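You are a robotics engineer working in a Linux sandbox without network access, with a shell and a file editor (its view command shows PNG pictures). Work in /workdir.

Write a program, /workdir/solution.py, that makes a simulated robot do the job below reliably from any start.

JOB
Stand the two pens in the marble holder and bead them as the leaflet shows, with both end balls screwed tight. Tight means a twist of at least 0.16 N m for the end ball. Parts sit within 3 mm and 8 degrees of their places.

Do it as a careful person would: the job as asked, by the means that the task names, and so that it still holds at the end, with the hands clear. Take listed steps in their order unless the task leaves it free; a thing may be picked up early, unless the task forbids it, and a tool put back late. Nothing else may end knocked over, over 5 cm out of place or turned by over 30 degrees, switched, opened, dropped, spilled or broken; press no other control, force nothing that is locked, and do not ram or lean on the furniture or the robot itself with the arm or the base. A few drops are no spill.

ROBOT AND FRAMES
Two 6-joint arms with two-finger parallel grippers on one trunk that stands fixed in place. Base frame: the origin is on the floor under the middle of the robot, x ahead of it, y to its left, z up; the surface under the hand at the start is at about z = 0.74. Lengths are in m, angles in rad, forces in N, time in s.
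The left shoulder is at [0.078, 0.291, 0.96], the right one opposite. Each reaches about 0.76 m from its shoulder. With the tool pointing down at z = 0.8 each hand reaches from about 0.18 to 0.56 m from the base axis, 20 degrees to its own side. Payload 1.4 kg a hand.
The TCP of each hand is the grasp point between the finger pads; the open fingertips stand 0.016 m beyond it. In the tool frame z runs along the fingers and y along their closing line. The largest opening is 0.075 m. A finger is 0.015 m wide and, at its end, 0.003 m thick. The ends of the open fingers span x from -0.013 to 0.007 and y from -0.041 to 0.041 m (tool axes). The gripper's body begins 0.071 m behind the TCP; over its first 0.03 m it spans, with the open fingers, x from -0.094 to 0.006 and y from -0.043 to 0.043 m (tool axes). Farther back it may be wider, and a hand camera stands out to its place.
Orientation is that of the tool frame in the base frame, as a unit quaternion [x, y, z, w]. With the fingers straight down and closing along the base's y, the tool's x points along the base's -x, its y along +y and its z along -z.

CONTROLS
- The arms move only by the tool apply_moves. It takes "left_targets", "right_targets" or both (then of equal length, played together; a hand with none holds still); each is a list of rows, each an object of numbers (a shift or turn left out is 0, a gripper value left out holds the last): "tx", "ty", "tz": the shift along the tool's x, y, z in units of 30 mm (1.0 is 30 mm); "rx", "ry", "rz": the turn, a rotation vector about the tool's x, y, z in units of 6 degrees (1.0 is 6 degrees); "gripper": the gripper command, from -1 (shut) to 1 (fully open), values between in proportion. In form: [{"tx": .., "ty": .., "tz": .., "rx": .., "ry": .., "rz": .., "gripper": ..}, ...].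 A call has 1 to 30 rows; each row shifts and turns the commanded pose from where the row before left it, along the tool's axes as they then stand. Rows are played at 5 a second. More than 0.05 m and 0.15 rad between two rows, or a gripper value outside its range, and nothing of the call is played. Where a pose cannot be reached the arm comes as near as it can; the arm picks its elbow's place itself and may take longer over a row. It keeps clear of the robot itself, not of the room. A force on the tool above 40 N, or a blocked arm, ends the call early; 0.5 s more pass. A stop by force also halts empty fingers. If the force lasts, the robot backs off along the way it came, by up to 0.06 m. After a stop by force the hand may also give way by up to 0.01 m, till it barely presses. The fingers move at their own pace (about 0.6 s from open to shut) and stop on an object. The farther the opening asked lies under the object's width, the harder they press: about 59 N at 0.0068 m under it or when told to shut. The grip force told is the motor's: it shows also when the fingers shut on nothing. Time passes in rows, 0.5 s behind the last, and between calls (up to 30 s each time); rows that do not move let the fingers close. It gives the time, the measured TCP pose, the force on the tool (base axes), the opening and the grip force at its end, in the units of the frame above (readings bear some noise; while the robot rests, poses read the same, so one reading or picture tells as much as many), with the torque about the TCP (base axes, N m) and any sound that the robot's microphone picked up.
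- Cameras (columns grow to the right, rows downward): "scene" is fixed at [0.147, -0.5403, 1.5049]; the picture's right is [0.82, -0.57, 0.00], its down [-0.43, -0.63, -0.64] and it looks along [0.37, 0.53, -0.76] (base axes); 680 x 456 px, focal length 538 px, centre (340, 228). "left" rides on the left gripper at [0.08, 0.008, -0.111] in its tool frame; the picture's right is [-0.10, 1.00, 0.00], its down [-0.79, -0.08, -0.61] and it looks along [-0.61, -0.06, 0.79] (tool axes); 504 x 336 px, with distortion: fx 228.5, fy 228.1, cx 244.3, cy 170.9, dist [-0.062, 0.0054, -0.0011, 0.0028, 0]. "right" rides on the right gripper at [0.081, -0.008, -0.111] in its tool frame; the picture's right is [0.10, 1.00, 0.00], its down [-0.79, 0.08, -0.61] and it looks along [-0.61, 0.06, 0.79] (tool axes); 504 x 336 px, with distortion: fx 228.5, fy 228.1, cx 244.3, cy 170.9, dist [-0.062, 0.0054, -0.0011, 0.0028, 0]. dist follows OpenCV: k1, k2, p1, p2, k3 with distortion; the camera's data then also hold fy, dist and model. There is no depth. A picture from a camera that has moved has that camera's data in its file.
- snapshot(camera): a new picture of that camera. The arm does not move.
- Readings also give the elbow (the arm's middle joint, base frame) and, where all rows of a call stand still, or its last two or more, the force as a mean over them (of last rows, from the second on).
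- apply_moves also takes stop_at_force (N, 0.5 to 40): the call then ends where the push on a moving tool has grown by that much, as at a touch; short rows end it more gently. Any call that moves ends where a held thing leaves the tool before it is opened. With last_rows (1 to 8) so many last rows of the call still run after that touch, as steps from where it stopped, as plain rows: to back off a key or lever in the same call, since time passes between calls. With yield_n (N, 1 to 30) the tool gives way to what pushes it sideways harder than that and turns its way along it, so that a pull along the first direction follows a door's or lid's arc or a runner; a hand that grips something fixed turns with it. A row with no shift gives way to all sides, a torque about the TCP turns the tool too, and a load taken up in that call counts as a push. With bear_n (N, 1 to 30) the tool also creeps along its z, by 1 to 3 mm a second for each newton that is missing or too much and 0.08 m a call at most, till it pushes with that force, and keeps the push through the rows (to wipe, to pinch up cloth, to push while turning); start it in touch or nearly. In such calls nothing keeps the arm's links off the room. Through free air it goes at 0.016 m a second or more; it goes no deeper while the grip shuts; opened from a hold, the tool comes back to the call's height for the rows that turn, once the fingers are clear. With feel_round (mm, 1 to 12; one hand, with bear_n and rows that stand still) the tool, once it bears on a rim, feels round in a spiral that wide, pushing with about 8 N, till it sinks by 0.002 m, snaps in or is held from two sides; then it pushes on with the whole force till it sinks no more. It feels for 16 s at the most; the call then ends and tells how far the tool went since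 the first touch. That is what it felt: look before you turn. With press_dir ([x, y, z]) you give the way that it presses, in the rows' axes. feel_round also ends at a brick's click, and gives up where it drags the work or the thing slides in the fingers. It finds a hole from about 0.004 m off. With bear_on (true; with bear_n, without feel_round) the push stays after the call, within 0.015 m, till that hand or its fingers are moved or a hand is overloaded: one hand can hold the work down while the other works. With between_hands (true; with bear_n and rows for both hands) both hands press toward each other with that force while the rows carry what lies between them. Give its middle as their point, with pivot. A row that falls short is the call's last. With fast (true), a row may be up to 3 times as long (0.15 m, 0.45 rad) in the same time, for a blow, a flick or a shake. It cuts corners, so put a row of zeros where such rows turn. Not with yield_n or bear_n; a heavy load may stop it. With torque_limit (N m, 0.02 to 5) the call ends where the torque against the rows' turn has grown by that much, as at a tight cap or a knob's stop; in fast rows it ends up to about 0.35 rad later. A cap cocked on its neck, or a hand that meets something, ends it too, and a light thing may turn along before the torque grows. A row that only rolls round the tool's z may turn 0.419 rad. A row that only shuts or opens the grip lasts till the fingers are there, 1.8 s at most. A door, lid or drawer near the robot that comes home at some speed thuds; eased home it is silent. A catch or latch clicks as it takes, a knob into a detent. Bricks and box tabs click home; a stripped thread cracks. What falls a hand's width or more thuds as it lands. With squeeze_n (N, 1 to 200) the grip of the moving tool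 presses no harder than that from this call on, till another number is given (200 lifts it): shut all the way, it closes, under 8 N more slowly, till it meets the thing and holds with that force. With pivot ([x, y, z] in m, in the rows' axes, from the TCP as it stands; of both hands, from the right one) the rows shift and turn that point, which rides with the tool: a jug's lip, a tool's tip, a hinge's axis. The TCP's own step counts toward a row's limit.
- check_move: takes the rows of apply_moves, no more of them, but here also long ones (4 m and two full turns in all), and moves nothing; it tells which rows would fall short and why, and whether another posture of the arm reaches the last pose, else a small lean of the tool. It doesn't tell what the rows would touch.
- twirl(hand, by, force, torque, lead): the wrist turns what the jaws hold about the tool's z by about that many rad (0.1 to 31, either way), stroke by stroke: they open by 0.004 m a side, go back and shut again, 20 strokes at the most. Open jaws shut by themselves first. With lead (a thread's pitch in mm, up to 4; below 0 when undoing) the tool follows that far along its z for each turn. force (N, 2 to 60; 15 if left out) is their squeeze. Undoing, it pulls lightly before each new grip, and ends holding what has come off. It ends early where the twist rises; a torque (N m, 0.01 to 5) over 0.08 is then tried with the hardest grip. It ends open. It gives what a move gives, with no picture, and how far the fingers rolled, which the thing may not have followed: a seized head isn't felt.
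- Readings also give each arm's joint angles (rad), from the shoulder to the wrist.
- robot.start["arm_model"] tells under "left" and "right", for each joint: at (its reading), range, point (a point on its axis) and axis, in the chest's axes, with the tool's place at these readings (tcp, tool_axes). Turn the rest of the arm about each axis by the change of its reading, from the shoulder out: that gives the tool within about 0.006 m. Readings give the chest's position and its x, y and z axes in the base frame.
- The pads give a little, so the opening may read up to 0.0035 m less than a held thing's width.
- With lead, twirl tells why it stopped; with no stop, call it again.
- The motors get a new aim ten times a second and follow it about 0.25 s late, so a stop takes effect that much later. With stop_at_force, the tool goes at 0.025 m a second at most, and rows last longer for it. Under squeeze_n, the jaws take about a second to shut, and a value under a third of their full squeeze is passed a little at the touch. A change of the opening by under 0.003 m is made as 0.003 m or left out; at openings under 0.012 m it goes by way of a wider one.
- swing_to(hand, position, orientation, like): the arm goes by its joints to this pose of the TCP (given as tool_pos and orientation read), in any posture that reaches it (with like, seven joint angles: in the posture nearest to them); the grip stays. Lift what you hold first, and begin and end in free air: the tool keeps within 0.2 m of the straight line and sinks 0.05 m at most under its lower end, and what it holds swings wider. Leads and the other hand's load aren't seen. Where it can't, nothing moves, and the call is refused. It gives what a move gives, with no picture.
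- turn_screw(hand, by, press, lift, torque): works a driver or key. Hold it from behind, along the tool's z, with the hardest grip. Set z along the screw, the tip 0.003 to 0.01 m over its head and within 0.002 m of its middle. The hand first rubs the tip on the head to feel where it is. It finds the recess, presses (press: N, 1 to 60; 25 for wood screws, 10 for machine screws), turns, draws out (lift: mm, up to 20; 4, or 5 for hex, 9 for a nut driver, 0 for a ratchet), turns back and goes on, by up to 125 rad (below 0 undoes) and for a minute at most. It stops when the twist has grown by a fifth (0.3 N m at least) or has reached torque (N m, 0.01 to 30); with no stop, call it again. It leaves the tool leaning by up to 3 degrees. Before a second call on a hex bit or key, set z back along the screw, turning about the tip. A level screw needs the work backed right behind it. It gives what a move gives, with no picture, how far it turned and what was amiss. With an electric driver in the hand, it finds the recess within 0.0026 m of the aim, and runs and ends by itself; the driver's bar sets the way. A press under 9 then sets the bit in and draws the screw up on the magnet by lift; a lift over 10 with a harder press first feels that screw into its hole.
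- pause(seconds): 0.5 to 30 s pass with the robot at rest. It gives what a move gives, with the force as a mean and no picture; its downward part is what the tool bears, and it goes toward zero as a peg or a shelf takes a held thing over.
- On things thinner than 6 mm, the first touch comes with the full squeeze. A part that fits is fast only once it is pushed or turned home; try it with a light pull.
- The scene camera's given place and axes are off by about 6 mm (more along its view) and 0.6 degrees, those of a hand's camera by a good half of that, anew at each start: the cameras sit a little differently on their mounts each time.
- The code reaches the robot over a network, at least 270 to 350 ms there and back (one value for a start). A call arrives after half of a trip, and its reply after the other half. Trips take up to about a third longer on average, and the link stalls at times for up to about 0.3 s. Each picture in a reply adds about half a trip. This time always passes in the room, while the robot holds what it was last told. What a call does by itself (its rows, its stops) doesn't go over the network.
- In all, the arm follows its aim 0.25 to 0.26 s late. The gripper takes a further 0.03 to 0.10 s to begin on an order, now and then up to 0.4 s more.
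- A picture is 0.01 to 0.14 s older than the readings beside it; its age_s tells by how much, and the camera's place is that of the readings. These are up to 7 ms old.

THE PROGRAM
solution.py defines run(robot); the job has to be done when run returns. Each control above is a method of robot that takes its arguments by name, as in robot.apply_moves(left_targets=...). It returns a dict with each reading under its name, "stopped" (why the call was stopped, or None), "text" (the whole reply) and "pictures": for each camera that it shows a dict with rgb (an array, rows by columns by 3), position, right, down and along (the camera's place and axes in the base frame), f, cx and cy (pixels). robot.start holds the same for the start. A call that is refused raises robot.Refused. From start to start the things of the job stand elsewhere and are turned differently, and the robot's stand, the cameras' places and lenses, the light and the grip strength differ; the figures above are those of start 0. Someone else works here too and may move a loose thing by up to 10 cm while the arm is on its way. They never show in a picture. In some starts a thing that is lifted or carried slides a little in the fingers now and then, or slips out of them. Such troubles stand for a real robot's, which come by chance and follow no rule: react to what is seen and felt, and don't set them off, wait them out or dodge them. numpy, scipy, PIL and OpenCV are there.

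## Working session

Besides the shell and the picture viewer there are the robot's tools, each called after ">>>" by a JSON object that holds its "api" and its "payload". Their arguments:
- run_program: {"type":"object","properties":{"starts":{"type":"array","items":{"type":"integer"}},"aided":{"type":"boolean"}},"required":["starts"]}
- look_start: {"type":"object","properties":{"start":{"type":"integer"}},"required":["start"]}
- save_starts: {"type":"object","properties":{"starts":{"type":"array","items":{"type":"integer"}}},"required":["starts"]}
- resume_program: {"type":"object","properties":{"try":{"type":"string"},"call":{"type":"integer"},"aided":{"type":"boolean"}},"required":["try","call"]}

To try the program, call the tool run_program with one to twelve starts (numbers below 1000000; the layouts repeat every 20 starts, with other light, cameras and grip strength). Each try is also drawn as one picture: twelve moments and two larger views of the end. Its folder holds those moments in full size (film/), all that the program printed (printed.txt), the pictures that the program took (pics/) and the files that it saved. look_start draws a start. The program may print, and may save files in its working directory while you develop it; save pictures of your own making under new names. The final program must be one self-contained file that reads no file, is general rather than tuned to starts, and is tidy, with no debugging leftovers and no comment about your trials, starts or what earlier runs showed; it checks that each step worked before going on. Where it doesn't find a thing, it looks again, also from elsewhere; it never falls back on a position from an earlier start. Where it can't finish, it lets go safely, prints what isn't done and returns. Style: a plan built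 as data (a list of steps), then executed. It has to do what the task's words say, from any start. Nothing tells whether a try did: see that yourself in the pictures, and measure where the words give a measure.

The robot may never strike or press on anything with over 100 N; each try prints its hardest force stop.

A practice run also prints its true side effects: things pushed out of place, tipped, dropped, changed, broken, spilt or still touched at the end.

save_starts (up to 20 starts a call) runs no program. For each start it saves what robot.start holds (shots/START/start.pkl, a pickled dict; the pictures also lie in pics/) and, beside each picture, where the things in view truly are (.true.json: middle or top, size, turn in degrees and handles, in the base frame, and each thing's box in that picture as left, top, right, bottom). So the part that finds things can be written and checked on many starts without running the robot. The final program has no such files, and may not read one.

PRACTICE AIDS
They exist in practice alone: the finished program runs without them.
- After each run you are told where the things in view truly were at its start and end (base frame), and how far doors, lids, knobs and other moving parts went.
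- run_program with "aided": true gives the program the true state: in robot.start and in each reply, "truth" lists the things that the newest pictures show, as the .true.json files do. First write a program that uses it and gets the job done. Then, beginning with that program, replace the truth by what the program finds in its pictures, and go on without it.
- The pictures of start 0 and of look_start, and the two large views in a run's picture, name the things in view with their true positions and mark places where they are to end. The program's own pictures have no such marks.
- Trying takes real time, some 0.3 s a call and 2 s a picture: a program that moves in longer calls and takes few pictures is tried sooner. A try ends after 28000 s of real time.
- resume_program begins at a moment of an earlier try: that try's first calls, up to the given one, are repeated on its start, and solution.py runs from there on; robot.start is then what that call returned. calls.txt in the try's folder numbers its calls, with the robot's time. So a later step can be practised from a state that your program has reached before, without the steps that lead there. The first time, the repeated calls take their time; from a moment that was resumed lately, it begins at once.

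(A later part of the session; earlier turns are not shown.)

```bash
cd /workdir; ls; ls src dev; wc -l src/*.py; cat src/p1_core.py
```

```text
dev
pics
runs
shots
solution.py
src
start0
tmp
dev:
__pycache__
aik.py
build.py
cal0.py
cal_0.pkl
cal_14.pkl
cal_15.pkl
cal_7.pkl
choose.py
data.py
devlog.py
fake.py
fing.py
gt.py
lib.py
mont.py
probe.py
probe2.py
prog.py
selfc.py
selfc2.py
showlog.py
survey0.py
sv.py
sweep.py
t1.py
t10.py
t11.py
t12.py
t13.py
t14.py
t2.py
t3.py
t4.py
t5.py
t6.py
t7.py
t8.py
tips.py
xb.py

src:
__pycache__
p1_core.py
p2a_view.py
p2b_maps.py
p3_calib.py
p4_scene.py
  469 src/p1_core.py
  167 src/p2a_view.py
  114 src/p2b_maps.py
   97 src/p3_calib.py
  313 src/p4_scene.py
 1160 total
"""Stand two pens in the marble holder, bead them as the leaflet shows and screw on the end balls.

The arms' readings are several degrees off, so the program first surveys the table with both hand
cameras and fits the arms' errors and the places of the parts to those pictures. It then works
through PLAN. Every step looks again before it acts, checks its result and is repeated if need be.
"""
import itertools
from dataclasses import dataclass, field
from functools import cached_property

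import cv2
import numpy as np
from scipy.optimize import linear_sum_assignment
from scipy.spatial.transform import Rotation

cv2.setNumThreads(1)


class Trouble(Exception):
    """A step could not be done, or did not have the effect that it should have."""


# ----------------------------------------------------------------------------------------------
# Geometry
# ----------------------------------------------------------------------------------------------

TABLE = 0.74
UP = np.array([0.0, 0.0, 1.0])


def norm(v):
    return np.linalg.norm(v, axis=-1)


def unit(v):
    return v / np.maximum(norm(v), 1e-12)[..., None]


def dot(a, b):
    return (a * b).sum(-1)


def level(angle):
    """The horizontal unit vector with this heading."""
    return np.stack([np.cos(angle), np.sin(angle), np.zeros_like(angle)], -1)


def heading_of(v):
    return np.arctan2(v[..., 1], v[..., 0])


def turn(vector):
    """Rotation matrices from rotation vectors."""
    vector = np.asarray(vector, float)
    return Rotation.from_rotvec(vector.reshape(-1, 3)).as_matrix().reshape(vector.shape + (3,))


def turn_vector(matrix):
    return Rotation.from_matrix(matrix).as_rotvec()


def attitude(heading, pitch, roll=0.0):
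    """Tool axes (columns), from radians. All zero is fingers down; pitch tips them ahead."""
    heading, pitch, roll = (np.asarray(a, float)[..., None]
                            for a in np.broadcast_arrays(heading, pitch, roll))
    ahead = level(heading[..., 0])
    left = np.cross(UP, ahead)
    side = np.cos(roll) * left + np.sin(roll) * UP
    down = np.sin(roll) * left - np.cos(roll) * UP
    z = np.cos(pitch) * down + np.sin(pitch) * ahead
    return np.stack([np.cross(side, z), side, z], -1)


def frame_along(z):
    """Some axes (columns) whose third one is z."""
    x = unit(np.cross(z, [1.0, 0.0, 0.0] if abs(z[2]) > 0.7 else UP))
    return np.stack([x, np.cross(z, x), z], -1)


def grid(*values):
    """All combinations of the given values, as one flat array for each argument."""
    return [a.ravel() for a in np.meshgrid(*values, indexing="ij")]


def degrees_from(first, last, step):
    return np.radians(np.arange(first, last + 1e-6, step))


@dataclass
class Box:
    """An obstacle: a box with rounded edges, which makes it a ball or a rod if it is thin."""
    middle: np.ndarray
    half: tuple
    axes: np.ndarray = field(default_factory=lambda: np.eye(3))
    radius: float = 0.0

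    def distance(self, points):
        beyond = np.abs((points - self.middle) @ self.axes) - self.half
        return norm(np.maximum(beyond, 0)) + np.minimum(beyond.max(-1), 0) - self.radius

    def hides(self, eye, points):
        """Whether the box lies between the eye and the points."""
        start, way = (eye - self.middle) @ self.axes, (points - eye) @ self.axes + 1e-9
        half = np.copysign(np.add(self.half, self.radius), way)
        enter, leave = ((-half - start) / way).max(-1), ((half - start) / way).min(-1)
        return (enter < leave) & (enter < 1) & (leave > 0)


# ----------------------------------------------------------------------------------------------
# Arms
# ----------------------------------------------------------------------------------------------

SHOULDER_OUT, UPPER_ARM, FOREARM, FOREARM_BEND, WRIST = 0.02, 0.26407, 0.25226, 0.24004, 0.074
TCP_FROM_WRIST = np.array([0.04403, 0.0, 0.16636])
JOINTS = [0, 1, 3, 4, 5, 6]
MID_POSTURE = np.array([0.5, 0.2, 1.8, 0.9, 1.57, 0.0])
FULLY_OPEN = 0.075
ROBOT_STAND = Box(np.array([-0.1, 0.0, 0.81]), (0.258, 0.6, 0.048))

# The hand as balls in the tool frame: x, z and radius for a finger; x, y, z and radius for the rest.
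FINGER_BALLS = np.array([
    [0.003, 0.014, 0.002], [-0.005, 0.014, 0.002],
    [0.002, 0.005, 0.003], [-0.005, 0.005, 0.003], [-0.012, 0.005, 0.003],
    [0.001, -0.006, 0.004], [-0.010, -0.006, 0.004], [-0.020, -0.006, 0.004],
    [0.000, -0.018, 0.005], [-0.015, -0.018, 0.005], [-0.029, -0.018, 0.005],
    [-0.003, -0.034, 0.009], [-0.022, -0.034, 0.008], [-0.042, -0.036, 0.007],
    [-0.008, -0.056, 0.014], [-0.035, -0.056, 0.013], [-0.060, -0.052, 0.011],
    [-0.084, -0.056, 0.010]])
PALM_BALLS = np.array(
    [[x, y, -0.086, 0.019] for x in (-0.011, -0.044, -0.077) for y in (-0.026, 0.0, 0.026)]
    + [[-0.044, 0, -0.125, 0.036], [-0.044, 0, -0.166, 0.042],
       [0.022, 0, -0.112, 0.010], [0.052, 0, -0.116, 0.012], [0.083, 0, -0.122, 0.017]])
LINK_RADIUS = 0.047

# What the readings leave out, as slices of an arm's error vector, and how large each part may be.
OFFSET, SAG, GAIN = slice(0, 6), slice(6, 12), slice(12, 18)
BASE_TURN, BASE_SHIFT, LENS_TURN, LENS_SHIFT = (slice(i, i + 3) for i in (18, 21, 24, 27))
ERROR_SPREAD = np.r_[[0.02] * 3, [0.05] * 3, [0.003] * 3, [0.015] * 3, [0.012] * 6,
                     [0.015] * 3, [0.008] * 3, [0.005] * 3, [0.0005] * 3]


class Arm:
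    """One arm: its kinematics, the errors of its readings and its present state.

    Joint vectors are always as read. Poses are true ones unless their name says 'read'.
    """

    def __init__(self, name, start):
        self.name = name
        self.side = 1 if name == "right" else -1
        self.base = np.array([0.06, -0.3 * self.side, 0.96])
        self.low, self.high = np.array(start["arm_model"][name]["range"])[JOINTS].T
        self.error = np.zeros(len(ERROR_SPREAD))
        self.expected_error = np.zeros(len(ERROR_SPREAD))
        self.table_tone = np.zeros(3, np.float32)
        self.play = np.array([0.002, 0.003, 0.004, 0.012, 0.005, 0.004])
        self.lag = np.zeros(6)
        self.load = np.zeros((0, 4))
        self.mounts = []
        self.read(start)
        self.aim = self.q.copy()
        self.note_mount(start["pictures"][name])

    def read(self, reply):
        """Take over the readings of a reply."""
        axes = self.chain(np.array(reply[f"{self.name}_joint angles"])[JOINTS])[1]
        self.q = self.solve(np.array(reply[f"{self.name}_tool_pos"]), axes)[0]
        self.width = reply[f"{self.name}_gripper_width"]
        self.squeeze = reply[f"{self.name}_grasp_force"]
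        self.force = np.array(reply[f"{self.name}_wrist_force"])
        self.torque = np.array(reply[f"{self.name}_wrist_torque"])

    def note_mount(self, picture):
        """Average where the pictures' data put the camera in the tool frame."""
        point, axes = self.chain(self.q)[:2]
        lens = np.stack([picture[key] for key in ("right", "down", "along")], -1)
        self.mounts.append(np.r_[axes.T @ (picture["position"] - point), turn_vector(axes.T @ lens)])
        mean = np.mean(self.mounts, 0)
        self.mount_read = mean[:3], turn(mean[3:])

    def chain(self, q):
        """Forward kinematics: the TCP, the tool's axes, and each joint's point and axis."""
        q = np.asarray(q, float)
        out = level(self.side * q[..., 0])
        across = np.cross(UP, out)

        def link(angle):
            return np.sin(angle)[..., None] * out + np.cos(angle)[..., None] * UP

        tilt = q[..., 1:4].sum(-1)
        shoulder = self.base + SHOULDER_OUT * out
        elbow = shoulder + UPPER_ARM * link(q[..., 1])
        knuckle = elbow + FOREARM * link(q[..., 1] + q[..., 2] - FOREARM_BEND)
        wrist = knuckle + WRIST * link(tilt)
        swing, spin = self.side * (np.pi / 2 - q[..., 4:5]), self.side * q[..., 5:6]
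        hinge = link(tilt + np.pi / 2)
        z = np.cos(swing) * link(tilt) + np.sin(swing) * across
        x = np.cos(spin) * hinge + np.sin(spin) * np.cross(z, hinge)
        axes = np.stack([x, np.cross(z, x), z], -1)
        points = np.stack([self.base + 0 * out, shoulder, elbow, knuckle, wrist, wrist], -2)
        pivots = np.stack([self.side * UP + 0 * out, across, across, across,
                           self.side * hinge, self.side * z], -2)
        return wrist + axes @ TCP_FROM_WRIST, axes, points, pivots

    def solve(self, point, axes):
        """Inverse kinematics: the joints, and how far (rad) they stay from their limits."""
        wrist = point - axes @ TCP_FROM_WRIST - self.base
        bearing = heading_of(wrist)
        out = level(bearing)
        x, y, z = np.moveaxis(np.broadcast_to(axes, wrist.shape + (3,)), -1, 0)
        tilt = np.arctan2(dot(z, out), z[..., 2]) % (2 * np.pi)
        far = norm(wrist[..., :2]) - SHOULDER_OUT - WRIST * np.sin(tilt)
        high = wrist[..., 2] - WRIST * np.cos(tilt)
        cosine = (far**2 + high**2 - UPPER_ARM**2 - FOREARM**2) / (2 * UPPER_ARM * FOREARM)
        bend = np.arccos(np.clip(cosine, -1, 1))
        lift = np.arctan2(far, high) - np.arctan2(FOREARM * np.sin(bend),
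                                                  UPPER_ARM + FOREARM * np.cos(bend))
        hinge = np.cos(tilt)[..., None] * out - np.sin(tilt)[..., None] * UP
        swing = np.arcsin(np.clip(dot(z, np.cross(UP, out)), -1, 1))
        q = np.stack([self.side * bearing, lift, bend + FOREARM_BEND,
                      tilt - lift - bend - FOREARM_BEND, np.pi / 2 - self.side * swing,
                      self.side * np.arctan2(-dot(y, hinge), dot(x, hinge))], -1)
        slack = np.minimum(np.minimum(q - self.low, self.high - q).min(-1), bend - 0.25)
        return q, np.minimum(slack, 1.3 - np.abs(swing))

    def error_terms(self, q):
        """What the offset, the sag and the gain of each joint are multiplied by."""
        tcp, _, points, pivots = self.chain(q)
        shoulder, elbow, knuckle, wrist = (points[..., i, :] for i in (1, 2, 3, 4))
        masses = [((shoulder + elbow) / 2, 1.4, 2), ((elbow + knuckle) / 2, 1.0, 3),
                  ((knuckle + wrist) / 2, 0.45, 4), (wrist, 0.4, 5), (0.6 * wrist + 0.4 * tcp, 0.7, 6)]
        weight = sum(-9.81 * mass * (np.arange(6) < carried_by)
                     * np.cross(pivots, middle[..., None, :] - points)[..., 2]
                     for middle, mass, carried_by in masses)
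        return np.stack([np.ones_like(weight), weight, q - MID_POSTURE], -2)

    def joint_error(self, q):
        return (self.error_terms(q) * self.error[:GAIN.stop].reshape(3, 6)).sum(-2)

    def true_chain(self, q):
        """Like chain, but where the arm truly is at these readings."""
        tcp, axes, points, pivots = self.chain(q + self.joint_error(q))
        skew, base = turn(self.error[BASE_TURN]), self.base + self.error[BASE_SHIFT]
        return ((tcp - self.base) @ skew.T + base, skew @ axes,
                (points - self.base) @ skew.T + base, pivots @ skew.T)

    def pose(self, q=None):
        return self.true_chain(self.q if q is None else q)[:2]

    def joints_for(self, point, axes):
        """The readings that put the tool at a true pose, and their distance from the limits."""
        skew = turn(self.error[BASE_TURN])
        true, slack = self.solve((point - self.base - self.error[BASE_SHIFT]) @ skew + self.base,
                                 skew.T @ axes)
        q = true - self.joint_error(true - self.joint_error(true))
        room = np.minimum(np.minimum(q - self.low, self.high - q).min(-1),
                          q[..., 2] - FOREARM_BEND - 0.25)
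        return q, np.minimum(room, slack + 0.1)

    def mount(self):
        """The camera's true place and axes in the tool frame."""
        point, axes = self.mount_read
        skew = turn(self.error[LENS_TURN])
        return skew @ point + self.error[LENS_SHIFT], skew @ axes

    def camera(self, q):
        tcp, axes = self.pose(q)
        point, lens = self.mount()
        return tcp + axes @ point, axes @ lens

    def sight(self, q, rays, points):
        """By how much (rad) the rays of pictures taken at q miss these points, and how that
        changes with the points and with the arm's errors."""
        tcp, axes, joints, pivots = self.true_chain(q)
        shift, lens = self.mount()
        reach = points - tcp - axes @ shift
        first = unit(np.cross(rays, [0.0, 1.0, 0.0]))
        across = np.stack([first, np.cross(rays, first)], -2) @ np.swapaxes(axes @ lens, -1, -2)
        by_point = across / norm(reach)[:, None, None]
        by_joint = np.cross(pivots, points[:, None] - joints)[:, None] * self.error_terms(q)[..., None]
        fixed, tool = np.broadcast_to(np.eye(3), axes.shape), np.swapaxes(axes, -1, -2)
        moves = np.concatenate([by_joint.reshape(len(points), -1, 3),
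                                np.cross(fixed, (points - self.base)[:, None]), fixed,
                                np.cross(tool, (points - tcp)[:, None]), tool], 1)
        return dot(by_point, reach[:, None]), by_point, -by_point @ np.swapaxes(moves, -1, -2)

    def hand_balls(self, width):
        """The hand and its load as rows of x, y, z (tool frame) and radius."""
        x, z, radius = FINGER_BALLS.T
        fingers = [np.stack([x, sign * (width / 2 + radius), z, radius], -1) for sign in (-1, 1)]
        return np.vstack(fingers + [PALM_BALLS, self.load])

    def balls(self, chain, width):
        """Middles and radii of balls that fill the hand and the forearm, hand first."""
        tcp, axes, points, _ = chain
        hand = self.hand_balls(width)
        share = np.linspace(0, 1, 5)[:, None]
        forearm = points[..., 3:4, :] * (1 - share) + points[..., 2:3, :] * share
        middles = tcp[..., None, :] + hand[:, :3] @ np.swapaxes(axes, -1, -2)
        return np.concatenate([middles, forearm], -2), np.r_[hand[:, 3], [LINK_RADIUS] * 5]

    def self_clearance(self, q, width, other, other_q=None):
        """Room (m) to the stand, to the own upper arm and to the other arm, as the robot sees it."""
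        chain = self.chain(q)
        middles, radii = self.balls(chain, width)
        room = (ROBOT_STAND.distance(middles) - radii).min(-1) - 0.005
        hand, shoulder = middles[..., :-5, :], chain[2][..., 1:2, :]
        for start, way in ((shoulder, chain[2][..., 2:3, :] - shoulder), (self.base, -0.1 * UP)):
            share = np.clip(dot(hand - start, way) / dot(way, way), 0, 1)[..., None]
            room = np.minimum(room, (norm(hand - start - share * way) - radii[:-5]).min(-1) - 0.065)
        theirs, their_radii = other.balls(other.chain(other.q if other_q is None else other_q),
                                          other.width)
        squares = dot(middles, middles)[..., None] + dot(theirs, theirs) - 2 * middles @ theirs.T
        gaps = np.sqrt(np.maximum(squares, 0)) - radii[:, None] - their_radii
        return np.minimum(room, gaps.min((-1, -2)) - 0.008)

    def clearance(self, q, width, obstacles):
        """Room (m) to the table and the obstacles, less a margin that grows away from the tips."""
        middles, radii = self.balls(self.true_chain(q), width)
        reach = norm(self.hand_balls(0)[:, :3] - [0, 0, 0.014])
        radii = radii + np.r_[np.minimum(0.04 * reach, 0.006), [0.01] * 5]
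        room = (middles[..., 2] - TABLE - radii).min(-1)
        flat, size = middles.reshape(-1, 3), np.tile(radii, room.size)
        gaps = np.full(len(flat), np.inf)
        for box in obstacles:
            extent = np.abs(box.axes) @ box.half + box.radius + 0.03
            near = np.flatnonzero(flat[:, 2] - size < box.middle[2] + extent[2])
            near = near[(np.abs(flat[near, :2] - box.middle[:2]) < extent[:2] + size[near, None]).all(-1)]
            gaps[near] = np.minimum(gaps[near], box.distance(flat[near]) - size[near])
        return np.minimum(np.minimum(room, 0.03), gaps.reshape(middles.shape[:-1]).min(-1))


# ----------------------------------------------------------------------------------------------
# Motion
# ----------------------------------------------------------------------------------------------

ROW_KEYS = ("tx", "ty", "tz", "rx", "ry", "rz")
ROW_UNITS = np.r_[[0.03] * 3, [np.radians(6)] * 3]
FAST, STEADY, SLOW, CREEP = 1.0, 0.6, 0.25, 0.05


class Motion:
    """Drives the arms, making up for the play that friction leaves in their joints."""

    def __init__(self, robot):
        self.robot = robot
        self.arms = [Arm(name, robot.start) for name in ("left", "right")]

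    def other(self, arm):
        return self.arms[arm is self.arms[0]]

    def call(self, control, **arguments):
        try:
            reply = getattr(self.robot, control)(**arguments)
        except self.robot.Refused as refusal:
            raise Trouble(f"the robot refused {control}: {refusal}") from None
        for arm in self.arms:
            arm.read(reply)
        return reply

    def rows(self, arm, path, pace):
        """Rows that lead the joints along a path, easing out at its end."""
        path = np.vstack([arm.q, path])
        fine = np.vstack([np.linspace(a, b, int(np.abs(b - a).max() / 0.02) + 2)[:-1]
                          for a, b in zip(path, path[1:])] + [path[-1]])
        tcp, axes = arm.chain(fine)[:2]
        swing = norm(turn_vector(np.swapaxes(axes[:-1], 1, 2) @ axes[1:]))
        cost = np.max([norm(np.diff(tcp, axis=0)) / 0.036, swing / 0.115,
                       np.abs(np.diff(fine, axis=0)).max(1) / 0.15], 0) / pace
        spent = np.r_[0, np.cumsum(cost + 1e-9)]
        brake = min(0.25, 0.2 * spent[-1]) if spent[-1] > 0.3 * CREEP / pace + 0.05 else 0
        count = int(np.ceil(spent[-1] - brake))
        marks = np.r_[np.linspace(0, spent[-1] - brake, count + 1)[1:], [spent[-1]] * bool(brake)]
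        rows, last = [], arm.q
        for mark in marks:
            q = np.array([np.interp(mark, spent, joint) for joint in fine.T])
            lag = np.clip(arm.lag + 6 * (q - last), -arm.play, arm.play)
            aim = arm.aim + q - last + lag - arm.lag
            (before, after), (old, new) = arm.chain([arm.aim, aim])[:2]
            step = np.r_[old.T @ (after - before), turn_vector(old.T @ new)] / ROW_UNITS
            rows.append(dict(zip(ROW_KEYS, step.tolist())))
            arm.aim, arm.lag, last = aim, lag, q
        return rows

    def follow(self, arm, path, pace=STEADY, touch=None):
        """Move along a path of joints. With touch (N), stop at that force and tell if it did."""
        rows = self.rows(arm, path, pace)
        options = {"stop_at_force": touch} if touch else {}
        for part in np.array_split(np.arange(len(rows)), (len(rows) + 29) // 30):
            reply = self.call("apply_moves", **{f"{arm.name}_targets": [rows[i] for i in part]},
                              **options)
            short = "out of reach" in reply["text"]
            if reply["stopped"] or short:
                arm.aim, arm.lag = arm.q.copy(), np.zeros(6)
                if touch and not short:
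                    return True
                raise Trouble(f"the {arm.name} arm stopped: {reply['stopped'] or 'out of reach'}")
        return False

    def line(self, arm, point, axes=None, start=None):
        """Joints along a straight line to a pose, and the least distance from the limits."""
        begin, old = arm.pose(start)
        swing = np.zeros(3) if axes is None else turn_vector(axes @ old.T)
        count = int(max(norm(point - begin) / 0.01, norm(swing) / 0.08)) + 1
        share = np.arange(1, count + 1)[:, None] / count
        path, slack = arm.joints_for(begin + share * (point - begin), turn(share * swing) @ old)
        return path, slack.min()

    def slide(self, arm, point, axes=None, pace=SLOW, touch=None):
        """Move the tool along a straight line."""
        path, slack = self.line(arm, point, axes)
        if slack < 0:
            raise Trouble(f"the {arm.name} arm cannot reach along the line")
        return self.follow(arm, path, pace, touch)

    def settle(self, arm, point, axes, tolerance=0.0005, tries=3):
        """Nudge the tool till the readings put it at a pose."""
        for _ in range(tries):
            if norm(arm.pose()[0] - point) < tolerance:
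                break
            self.slide(arm, point, axes)

    def grip(self, arm, width, squeeze=200):
        row = {"gripper": 2 * width / FULLY_OPEN - 1}
        self.call("apply_moves", **{f"{arm.name}_targets": [row]}, squeeze_n=squeeze)

    def room(self, arm, q, obstacles, width=None):
        width = arm.width if width is None else width
        return np.minimum(arm.clearance(q, width, obstacles),
                          arm.self_clearance(q, width, self.other(arm)))

    def raised(self, arm, q, height):
        """A posture about that much above the given one, drawn in if the arm needs it."""
        point, axes = arm.pose(q)
        inward = -unit((point - arm.base) * [1, 1, 0])
        options, slack = arm.joints_for(
            point + height * UP + np.array([0, 0.03, -0.03, 0.06, 0.1])[:, None] * inward, axes)
        return options[np.argmax(slack > 0.05)] if (slack > 0.05).any() else q

    def route(self, arm, goal, obstacles):
        """A path of joints to the goal that keeps clear of everything, or None."""
        ends = self.room(arm, np.array([arm.q, goal]), obstacles)
        chance = np.random.default_rng(0)
        high = [self.raised(arm, q, rise) for rise in (0.04, 0.09, 0.15) for q in (arm.q, goal)]
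        vias = itertools.chain(
            [[]], ([q] for q in high[:4]), (high[i:i + 2] for i in (0, 2, 4)),
            ([high[2 * chance.integers(3)],
              np.clip((arm.q + goal) / 2 + chance.normal([0, -0.3, 0, 0, 0, 0], 0.3),
                      arm.low + 0.3, arm.high - 0.3),
              high[2 * chance.integers(3) + 1]] for _ in range(40)))
        for via in vias:
            stops = [arm.q] + via + [goal]
            path = np.vstack([np.linspace(a, b, int(np.abs(b - a).max() / 0.025) + 2)[1:]
                              for a, b in zip(stops, stops[1:])])
            tcp = arm.chain(np.vstack([arm.q, path]))[0]
            gone = np.cumsum(norm(np.diff(tcp, axis=0)))
            wanted = np.minimum(0.015, np.minimum(ends[0] + 0.15 * gone,
                                                  ends[1] + 0.15 * (gone[-1] - gone)) - 0.002)
            if (self.room(arm, path, obstacles) >= wanted).all():
                return path
        return None

    def travel(self, arm, goal, obstacles, pace=FAST):
        path = self.route(arm, goal, obstacles)
        if path is None:
            raise Trouble(f"the {arm.name} arm has no clear way")
        self.follow(arm, path, pace)
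```

```bash
cd /workdir; cat src/p2a_view.py src/p2b_maps.py
```

```text
# ----------------------------------------------------------------------------------------------
# Pictures
# ----------------------------------------------------------------------------------------------

# In the tool frame, with y counted from the pad: a finger's corners, and its outline in the picture.
FINGER_CORNERS = np.array([[0.006, 0.003, 0.016], [0.006, 0, 0.016], [-0.007, 0, 0.016],
                           [0.006, 0.027, -0.052], [0.006, 0.027, -0.08], [0.006, 0, -0.08],
                           [-0.03, 0, -0.02], [-0.09, 0, -0.06]])
PALM_CORNERS = np.array([[0.006, y, z] for y in (-0.05, 0.05) for z in (-0.06, -0.11)])
FINGER_OUTLINE = np.array([[5.2, 23.6, -49.0], [5.2, 8.4, -11.3], [5.2, 3.8, 15.0], [5.2, 2.6, 16.6],
                           [-4.5, 0, 14.5], [-15.2, 0, 0.7], [-36.2, 0, -31.3]]) / 1000

PIXEL = 1 / 228

# Log colours to redness, blueness and lightness. Lightness counts less, as shadows change it.
TO_TONE = np.array([[1, -1, 0], [0, -1, 1], [0.12, 0.16, 0.07]], np.float32)


def climb(score, start, steps, rounds=5, first=2):
    """The best point of a vectorised score, and its value, searched on ever finer grids."""
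    best, steps = np.array(start, float), np.array(steps, float)
    for reach in [first] + [2 if len(steps) < 4 else 1] * rounds:
        options = best + np.stack(grid(*[np.arange(-reach, reach + 1)] * len(steps)), -1) * steps
        values = np.concatenate([score(part) for part in np.array_split(options, len(options) // 300 + 1)])
        best, steps = options[np.argmax(values)], steps * (0.4 if len(steps) < 4 else 0.65)
    return best, values.max()


def circle(count):
    return level(np.arange(count) * 2 * np.pi / count)


def pick_pixels(image, pixels):
    """The image's values at these pixel positions; zero outside it."""
    flat = np.zeros(((pixels.size // 2048 + 1) * 1024, 2), np.float32)
    flat[:pixels.size // 2] = pixels.reshape(-1, 2)
    values = cv2.remap(image, flat.reshape(-1, 1024, 2), None, cv2.INTER_LINEAR)
    values = values.reshape((-1,) + image.shape[2:])[:pixels.size // 2]
    return values.reshape(pixels.shape[:-1] + image.shape[2:])


class View:
    """A picture from a hand camera, with the readings at which it was taken."""

    def __init__(self, arm, other, picture):
        self.arm, self.q, self.width = arm, arm.q.copy(), arm.width
        self.other_arm = other.balls(other.true_chain(other.q), other.width)
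        self.rgb = np.ascontiguousarray(picture["rgb"], np.uint8)
        self.focal = np.array([picture["f"], picture["fy"]], np.float32)
        self.middle = np.array([picture["cx"], picture["cy"]], np.float32)
        self.distortion = [float(k) for k in picture["dist"]]
        self.place()

    def place(self):
        self.eye, self.axes = self.arm.camera(self.q)

    def pixels(self, local):
        """Pixel positions of points given in the camera's own frame."""
        x, y, z = np.moveaxis(local.astype(np.float32), -1, 0)
        behind = z < 0.3 * (np.abs(x) + np.abs(y))
        z = np.where(behind, np.float32(1), z)
        x, y = np.where(behind, np.float32(3), x / z), y / z
        k1, k2, p1, p2, k3 = self.distortion
        r2 = x * x + y * y
        scale = 1 + r2 * (k1 + r2 * (k2 + r2 * k3)) + 2 * (p1 * y + p2 * x)
        return np.stack([x * scale + p2 * r2, y * scale + p1 * r2], -1) * self.focal + self.middle

    def project(self, points):
        return self.pixels((points - self.eye) @ self.axes)

    def ray_to(self, points):
        return unit((points - self.eye) @ self.axes)

    @cached_property
    def open_area(self):
        """1 where the own hand leaves the picture free, else 0."""
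        point, lens = self.arm.mount()
        area = np.ones(self.rgb.shape[:2], np.uint8)
        finger = FINGER_CORNERS + [0, self.width / 2, 0]
        for corners in (finger, finger * [1, -1, 1], PALM_CORNERS):
            outline = self.pixels((corners - point) @ lens).round().astype(np.int32)
            cv2.fillConvexPoly(area, cv2.convexHull(outline), 0)
        return cv2.erode(area, np.ones((3, 3), np.uint8), borderValue=0)

    @cached_property
    def clear_area(self):
        """Like open_area, but also without the other arm."""
        area = self.open_area.copy()
        middles, radii = self.other_arm
        rims = middles[:, None] + 1.2 * radii[:, None, None] * (circle(8) @ self.axes.T)
        for rim in rims[(((rims - self.eye) @ self.axes)[..., 2] > 0.4 * norm(rims - self.eye)).all(-1)]:
            cv2.fillConvexPoly(area, cv2.convexHull(self.project(rim).round().astype(np.int32)), 0)
        return area

    def shows(self, points, screens=()):
        """Which points are in the picture and hidden neither by an arm nor by one of the boxes."""
        seen = pick_pixels(self.clear_area, self.project(points)) > 0
        for box in screens:
            seen[seen.copy()] = ~box.hides(self.eye, points[seen])
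        return seen

    def tones(self, blur):
        """The picture in tones, counted from that of the table."""
        tones = np.log(self.rgb + np.float32(16)) @ TO_TONE.T - self.arm.table_tone
        return cv2.GaussianBlur(tones, (0, 0), blur)

    @cached_property
    def sharp(self):
        return self.tones(0.6)

    def forget(self):
        """Drop what can be worked out again."""
        for name in ("open_area", "clear_area", "sharp"):
            self.__dict__.pop(name, None)


def fit_mount(views):
    """How far the camera sits from its given place, told by the outline of the open fingers."""
    view = views[0]
    point, lens = view.arm.mount_read
    share = np.linspace(0.05, 0.95, 10)[:, None]
    edges, outward = [], []
    for side in (1, -1):
        corners = (FINGER_OUTLINE + [0, view.width / 2, 0]) * [1, side, 1] - point
        for a, b in zip(corners, corners[1:]):
            along = unit(view.pixels(b @ lens) - view.pixels(a @ lens))
            edges += list(a + share * (b - a))
            outward += [side * along[::-1] * [-1, 1]] * len(share)
    backdrop = np.percentile([v.rgb.mean(-1) for v in views], 70, axis=0).astype(np.float32)
    shift = np.zeros(3)
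    for blur, step, reach in ((3.0, 0.002, 7), (1.0, 0.0005, 3)):
        slope = np.dstack(np.gradient(cv2.GaussianBlur(backdrop, (0, 0), blur))[::-1])
        shift = climb(lambda shifts: dot(pick_pixels(slope, view.pixels((edges - shifts[:, None]) @ lens)),
                                         outward).mean(-1), shift, [step] * 3, 3, reach)[0]
    return shift


def edge_score(view, points, normals, gap=1.0, weights=1.0):
    """How sharply the tone changes across an outline, given as points and normals in space."""
    rays = points - view.eye
    across = normals - rays * (dot(normals, rays) / dot(rays, rays))[..., None]
    across = unit(across) * (norm(rays) * PIXEL * gap)[..., None]
    inner, outer = (pick_pixels(view.sharp, view.project(points + way)) for way in (-across, across))
    step = norm(inner - outer)
    return (weights * step / (step + 0.2)).mean(-1)


def solid_outline(profile, axis, toward, count=32):
    """The outline of a small convex solid of revolution seen from a direction, about its middle."""
    ways = circle(count) @ frame_along(toward).T
    along = (axis @ ways.T)[..., None]
    support = (along * profile[:, 0] + np.sqrt(np.maximum(1 - along**2, 0)) * profile[:, 1]).max(-1)
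    reach = support[..., None, :] / np.maximum(ways @ ways.T, 1e-3)
    return reach.min(-1)[..., None] * ways, ways[reach.argmin(-1)]


def measure(view, middle, outline, search, weights=1.0):
    """Shift an outline across the line of sight to where it fits best. Gives that place and the fit."""
    points, normals = outline
    across = frame_along(unit(view.eye - middle))[:, :2].T
    step = 0.7 * PIXEL * norm(view.eye - middle)
    shift, fit = climb(lambda shifts: edge_score(
        view, middle + (shifts @ across)[:, None] + points, normals, weights=weights),
        [0, 0], [step, step], 2, int(search / step) + 1)
    return middle + shift @ across, fit


# ----------------------------------------------------------------------------------------------
# Maps of the table
# ----------------------------------------------------------------------------------------------

WORK_AREA = np.array([[0.10, -0.48], [0.80, 0.44]])
CELL = 0.002


def area_grid(height, area=WORK_AREA, spacing=CELL):
    """Points (rows along x, columns along y) that cover an area at one height."""
    x, y = np.meshgrid(*(np.arange(low, high, spacing) for low, high in area.T), indexing="ij")
    return np.stack([x, y, np.full_like(x, height)], -1)


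def table_tone(views):
    """The tone that the table has in one camera's pictures."""
    points = area_grid(TABLE, np.array([[0.22, -0.36], [0.48, 0.28]]), 0.01)
    return np.median(np.vstack([pick_pixels(view.tones(1.5), view.project(points))[view.shows(points)]
                                for view in views]), 0)


def tone_map(views, points, screens=()):
    """The median tone that the pictures show at the points; that of the table where none does."""
    layers = np.full((len(views),) + points.shape, np.nan, np.float32)
    for layer, view in zip(layers, views):
        seen = view.shows(points, screens) & (unit(view.eye - points)[..., 2] > 0.3)
        tones = pick_pixels(view.tones(0.8), view.project(points[seen]))
        wood = tones[norm(tones[:, :2]) < 0.07, 2]
        layer[seen] = tones - [0, 0, np.median(wood) if len(wood) > 500 else 0]
    middle = np.isfinite(layers).sum(0) // 2
    layers.sort(0)
    return np.nan_to_num(np.take_along_axis(layers, middle[None], 0)[0])


def likeness(tones, tone, spread):
    return np.exp(-0.5 * norm((tones - np.float32(tone)) / np.float32(spread))**2)


def best_match(evidence, points, template, yaws):
    """The best place, yaw and score for a template: weighted rectangles (x, y, half x, half y)."""
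    reach = max(np.hypot(abs(x) + half_x, abs(y) + half_y) for _, x, y, half_x, half_y in template)
    steps = np.arange(-int(reach / CELL) - 1, int(reach / CELL) + 2) * CELL
    offsets = np.stack(np.meshgrid(steps, steps, [0], indexing="ij"), -1)[:, :, 0]
    matches = []
    for yaw in yaws:
        local, kernel = (offsets @ turn(yaw * UP))[..., :2], 0
        for weight, *middle, half_x, half_y in template:
            cover = np.clip(([half_x, half_y] - np.abs(local - middle)) / CELL + 0.5, 0, 1).prod(-1)
            kernel = kernel + weight * cover / cover.sum()
        response = cv2.filter2D(np.float32(evidence), -1, np.float32(kernel), borderType=cv2.BORDER_CONSTANT)
        matches.append((points.reshape(-1, 3)[response.argmax()], yaw, response.max()))
    return max(matches, key=lambda match: match[2])


def frame_template(half_x, half_y, rim):
    """A template for a rectangle that differs from a rim round it."""
    return ([(1.0, 0, 0, half_x, half_y)]
            + [(-0.25, side * (half_x + rim), 0, rim, half_y) for side in (1, -1)]
            + [(-0.25, 0, side * (half_y + rim), half_x, rim) for side in (1, -1)])


def blob_map(view, points, screens=()):
    """For a grid of points: which are in sight, how much a ball of a bead's size there stands out
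    from all round it, and its tone, with the lightness counted from that of its surroundings."""
    seen = (view.shows(points, screens) & (unit(view.eye - points)[..., 2] > 0.42)
            & (norm(view.eye - points) < 0.6))
    strength, tone = np.zeros(seen.shape, np.float32), np.zeros(points.shape, np.float32)
    if not seen.any():
        return seen, strength, tone
    local = ((points[seen] - view.eye) @ view.axes).astype(np.float32)
    side = unit(np.cross(local, np.float32([0, 1, 0])))
    middle, tones = view.pixels(local), view.tones(0.9)
    right, below = (view.pixels(local + 0.001 * way) - middle for way in (side, unit(np.cross(local, side))))

    def ring(image, millimetres, count):
        return np.array([pick_pixels(image, middle + millimetres * (float(x) * right + float(y) * below))
                         for x, y, _ in circle(count)])

    inside, around = ring(tones, 5, 6), ring(tones, 13, 12)
    mean = inside.mean(0)
    strength[seen] = np.sort(norm(around - mean), 0)[:4].mean(0) - norm(inside - mean).mean(0)
    mean[:, 2] -= np.median(around[..., 2], 0)
    tone[seen] = mean
    seen[seen.copy()] = ring(view.clear_area, 10, 8).min(0) > 0
    return seen, strength * seen, tone


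def peaks(image, least, span):
    """Where an image, smoothed, is above a level and the highest within a span of cells."""
    image = cv2.GaussianBlur(np.float32(image), (0, 0), 0.8)
    return (image == cv2.dilate(image, np.ones((span, span), np.uint8))) & (image > least)


def find_blobs(view):
    """The rays, tones and strengths of the clear blobs in one picture."""
    points = area_grid(0.752)
    _, strength, tone = blob_map(view, points)
    found = peaks(strength, 0.11, 11)
    return view.ray_to(points[found]), tone[found], strength[found]


def shared_blobs(views, points, screens):
    """The places, tones and strengths of the blobs on which the pictures agree."""
    count, total, tones = 0, 0, 0
    for view in views:
        seen, strength, tone = blob_map(view, points, screens)
        weight = seen * np.minimum(1, 0.33 / norm(view.eye - points))**2
        count, total = count + weight, total + weight * strength
        tones = tones + (weight * (np.maximum(strength, 0) + 1e-4))[..., None] * np.dstack([tone, seen])
    strength = total / (count + 0.5)
    found = peaks(strength, 0.02, 11)
    return points[found], tones[found, :3] / (tones[found, 3:] + 1e-9), strength[found]
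```

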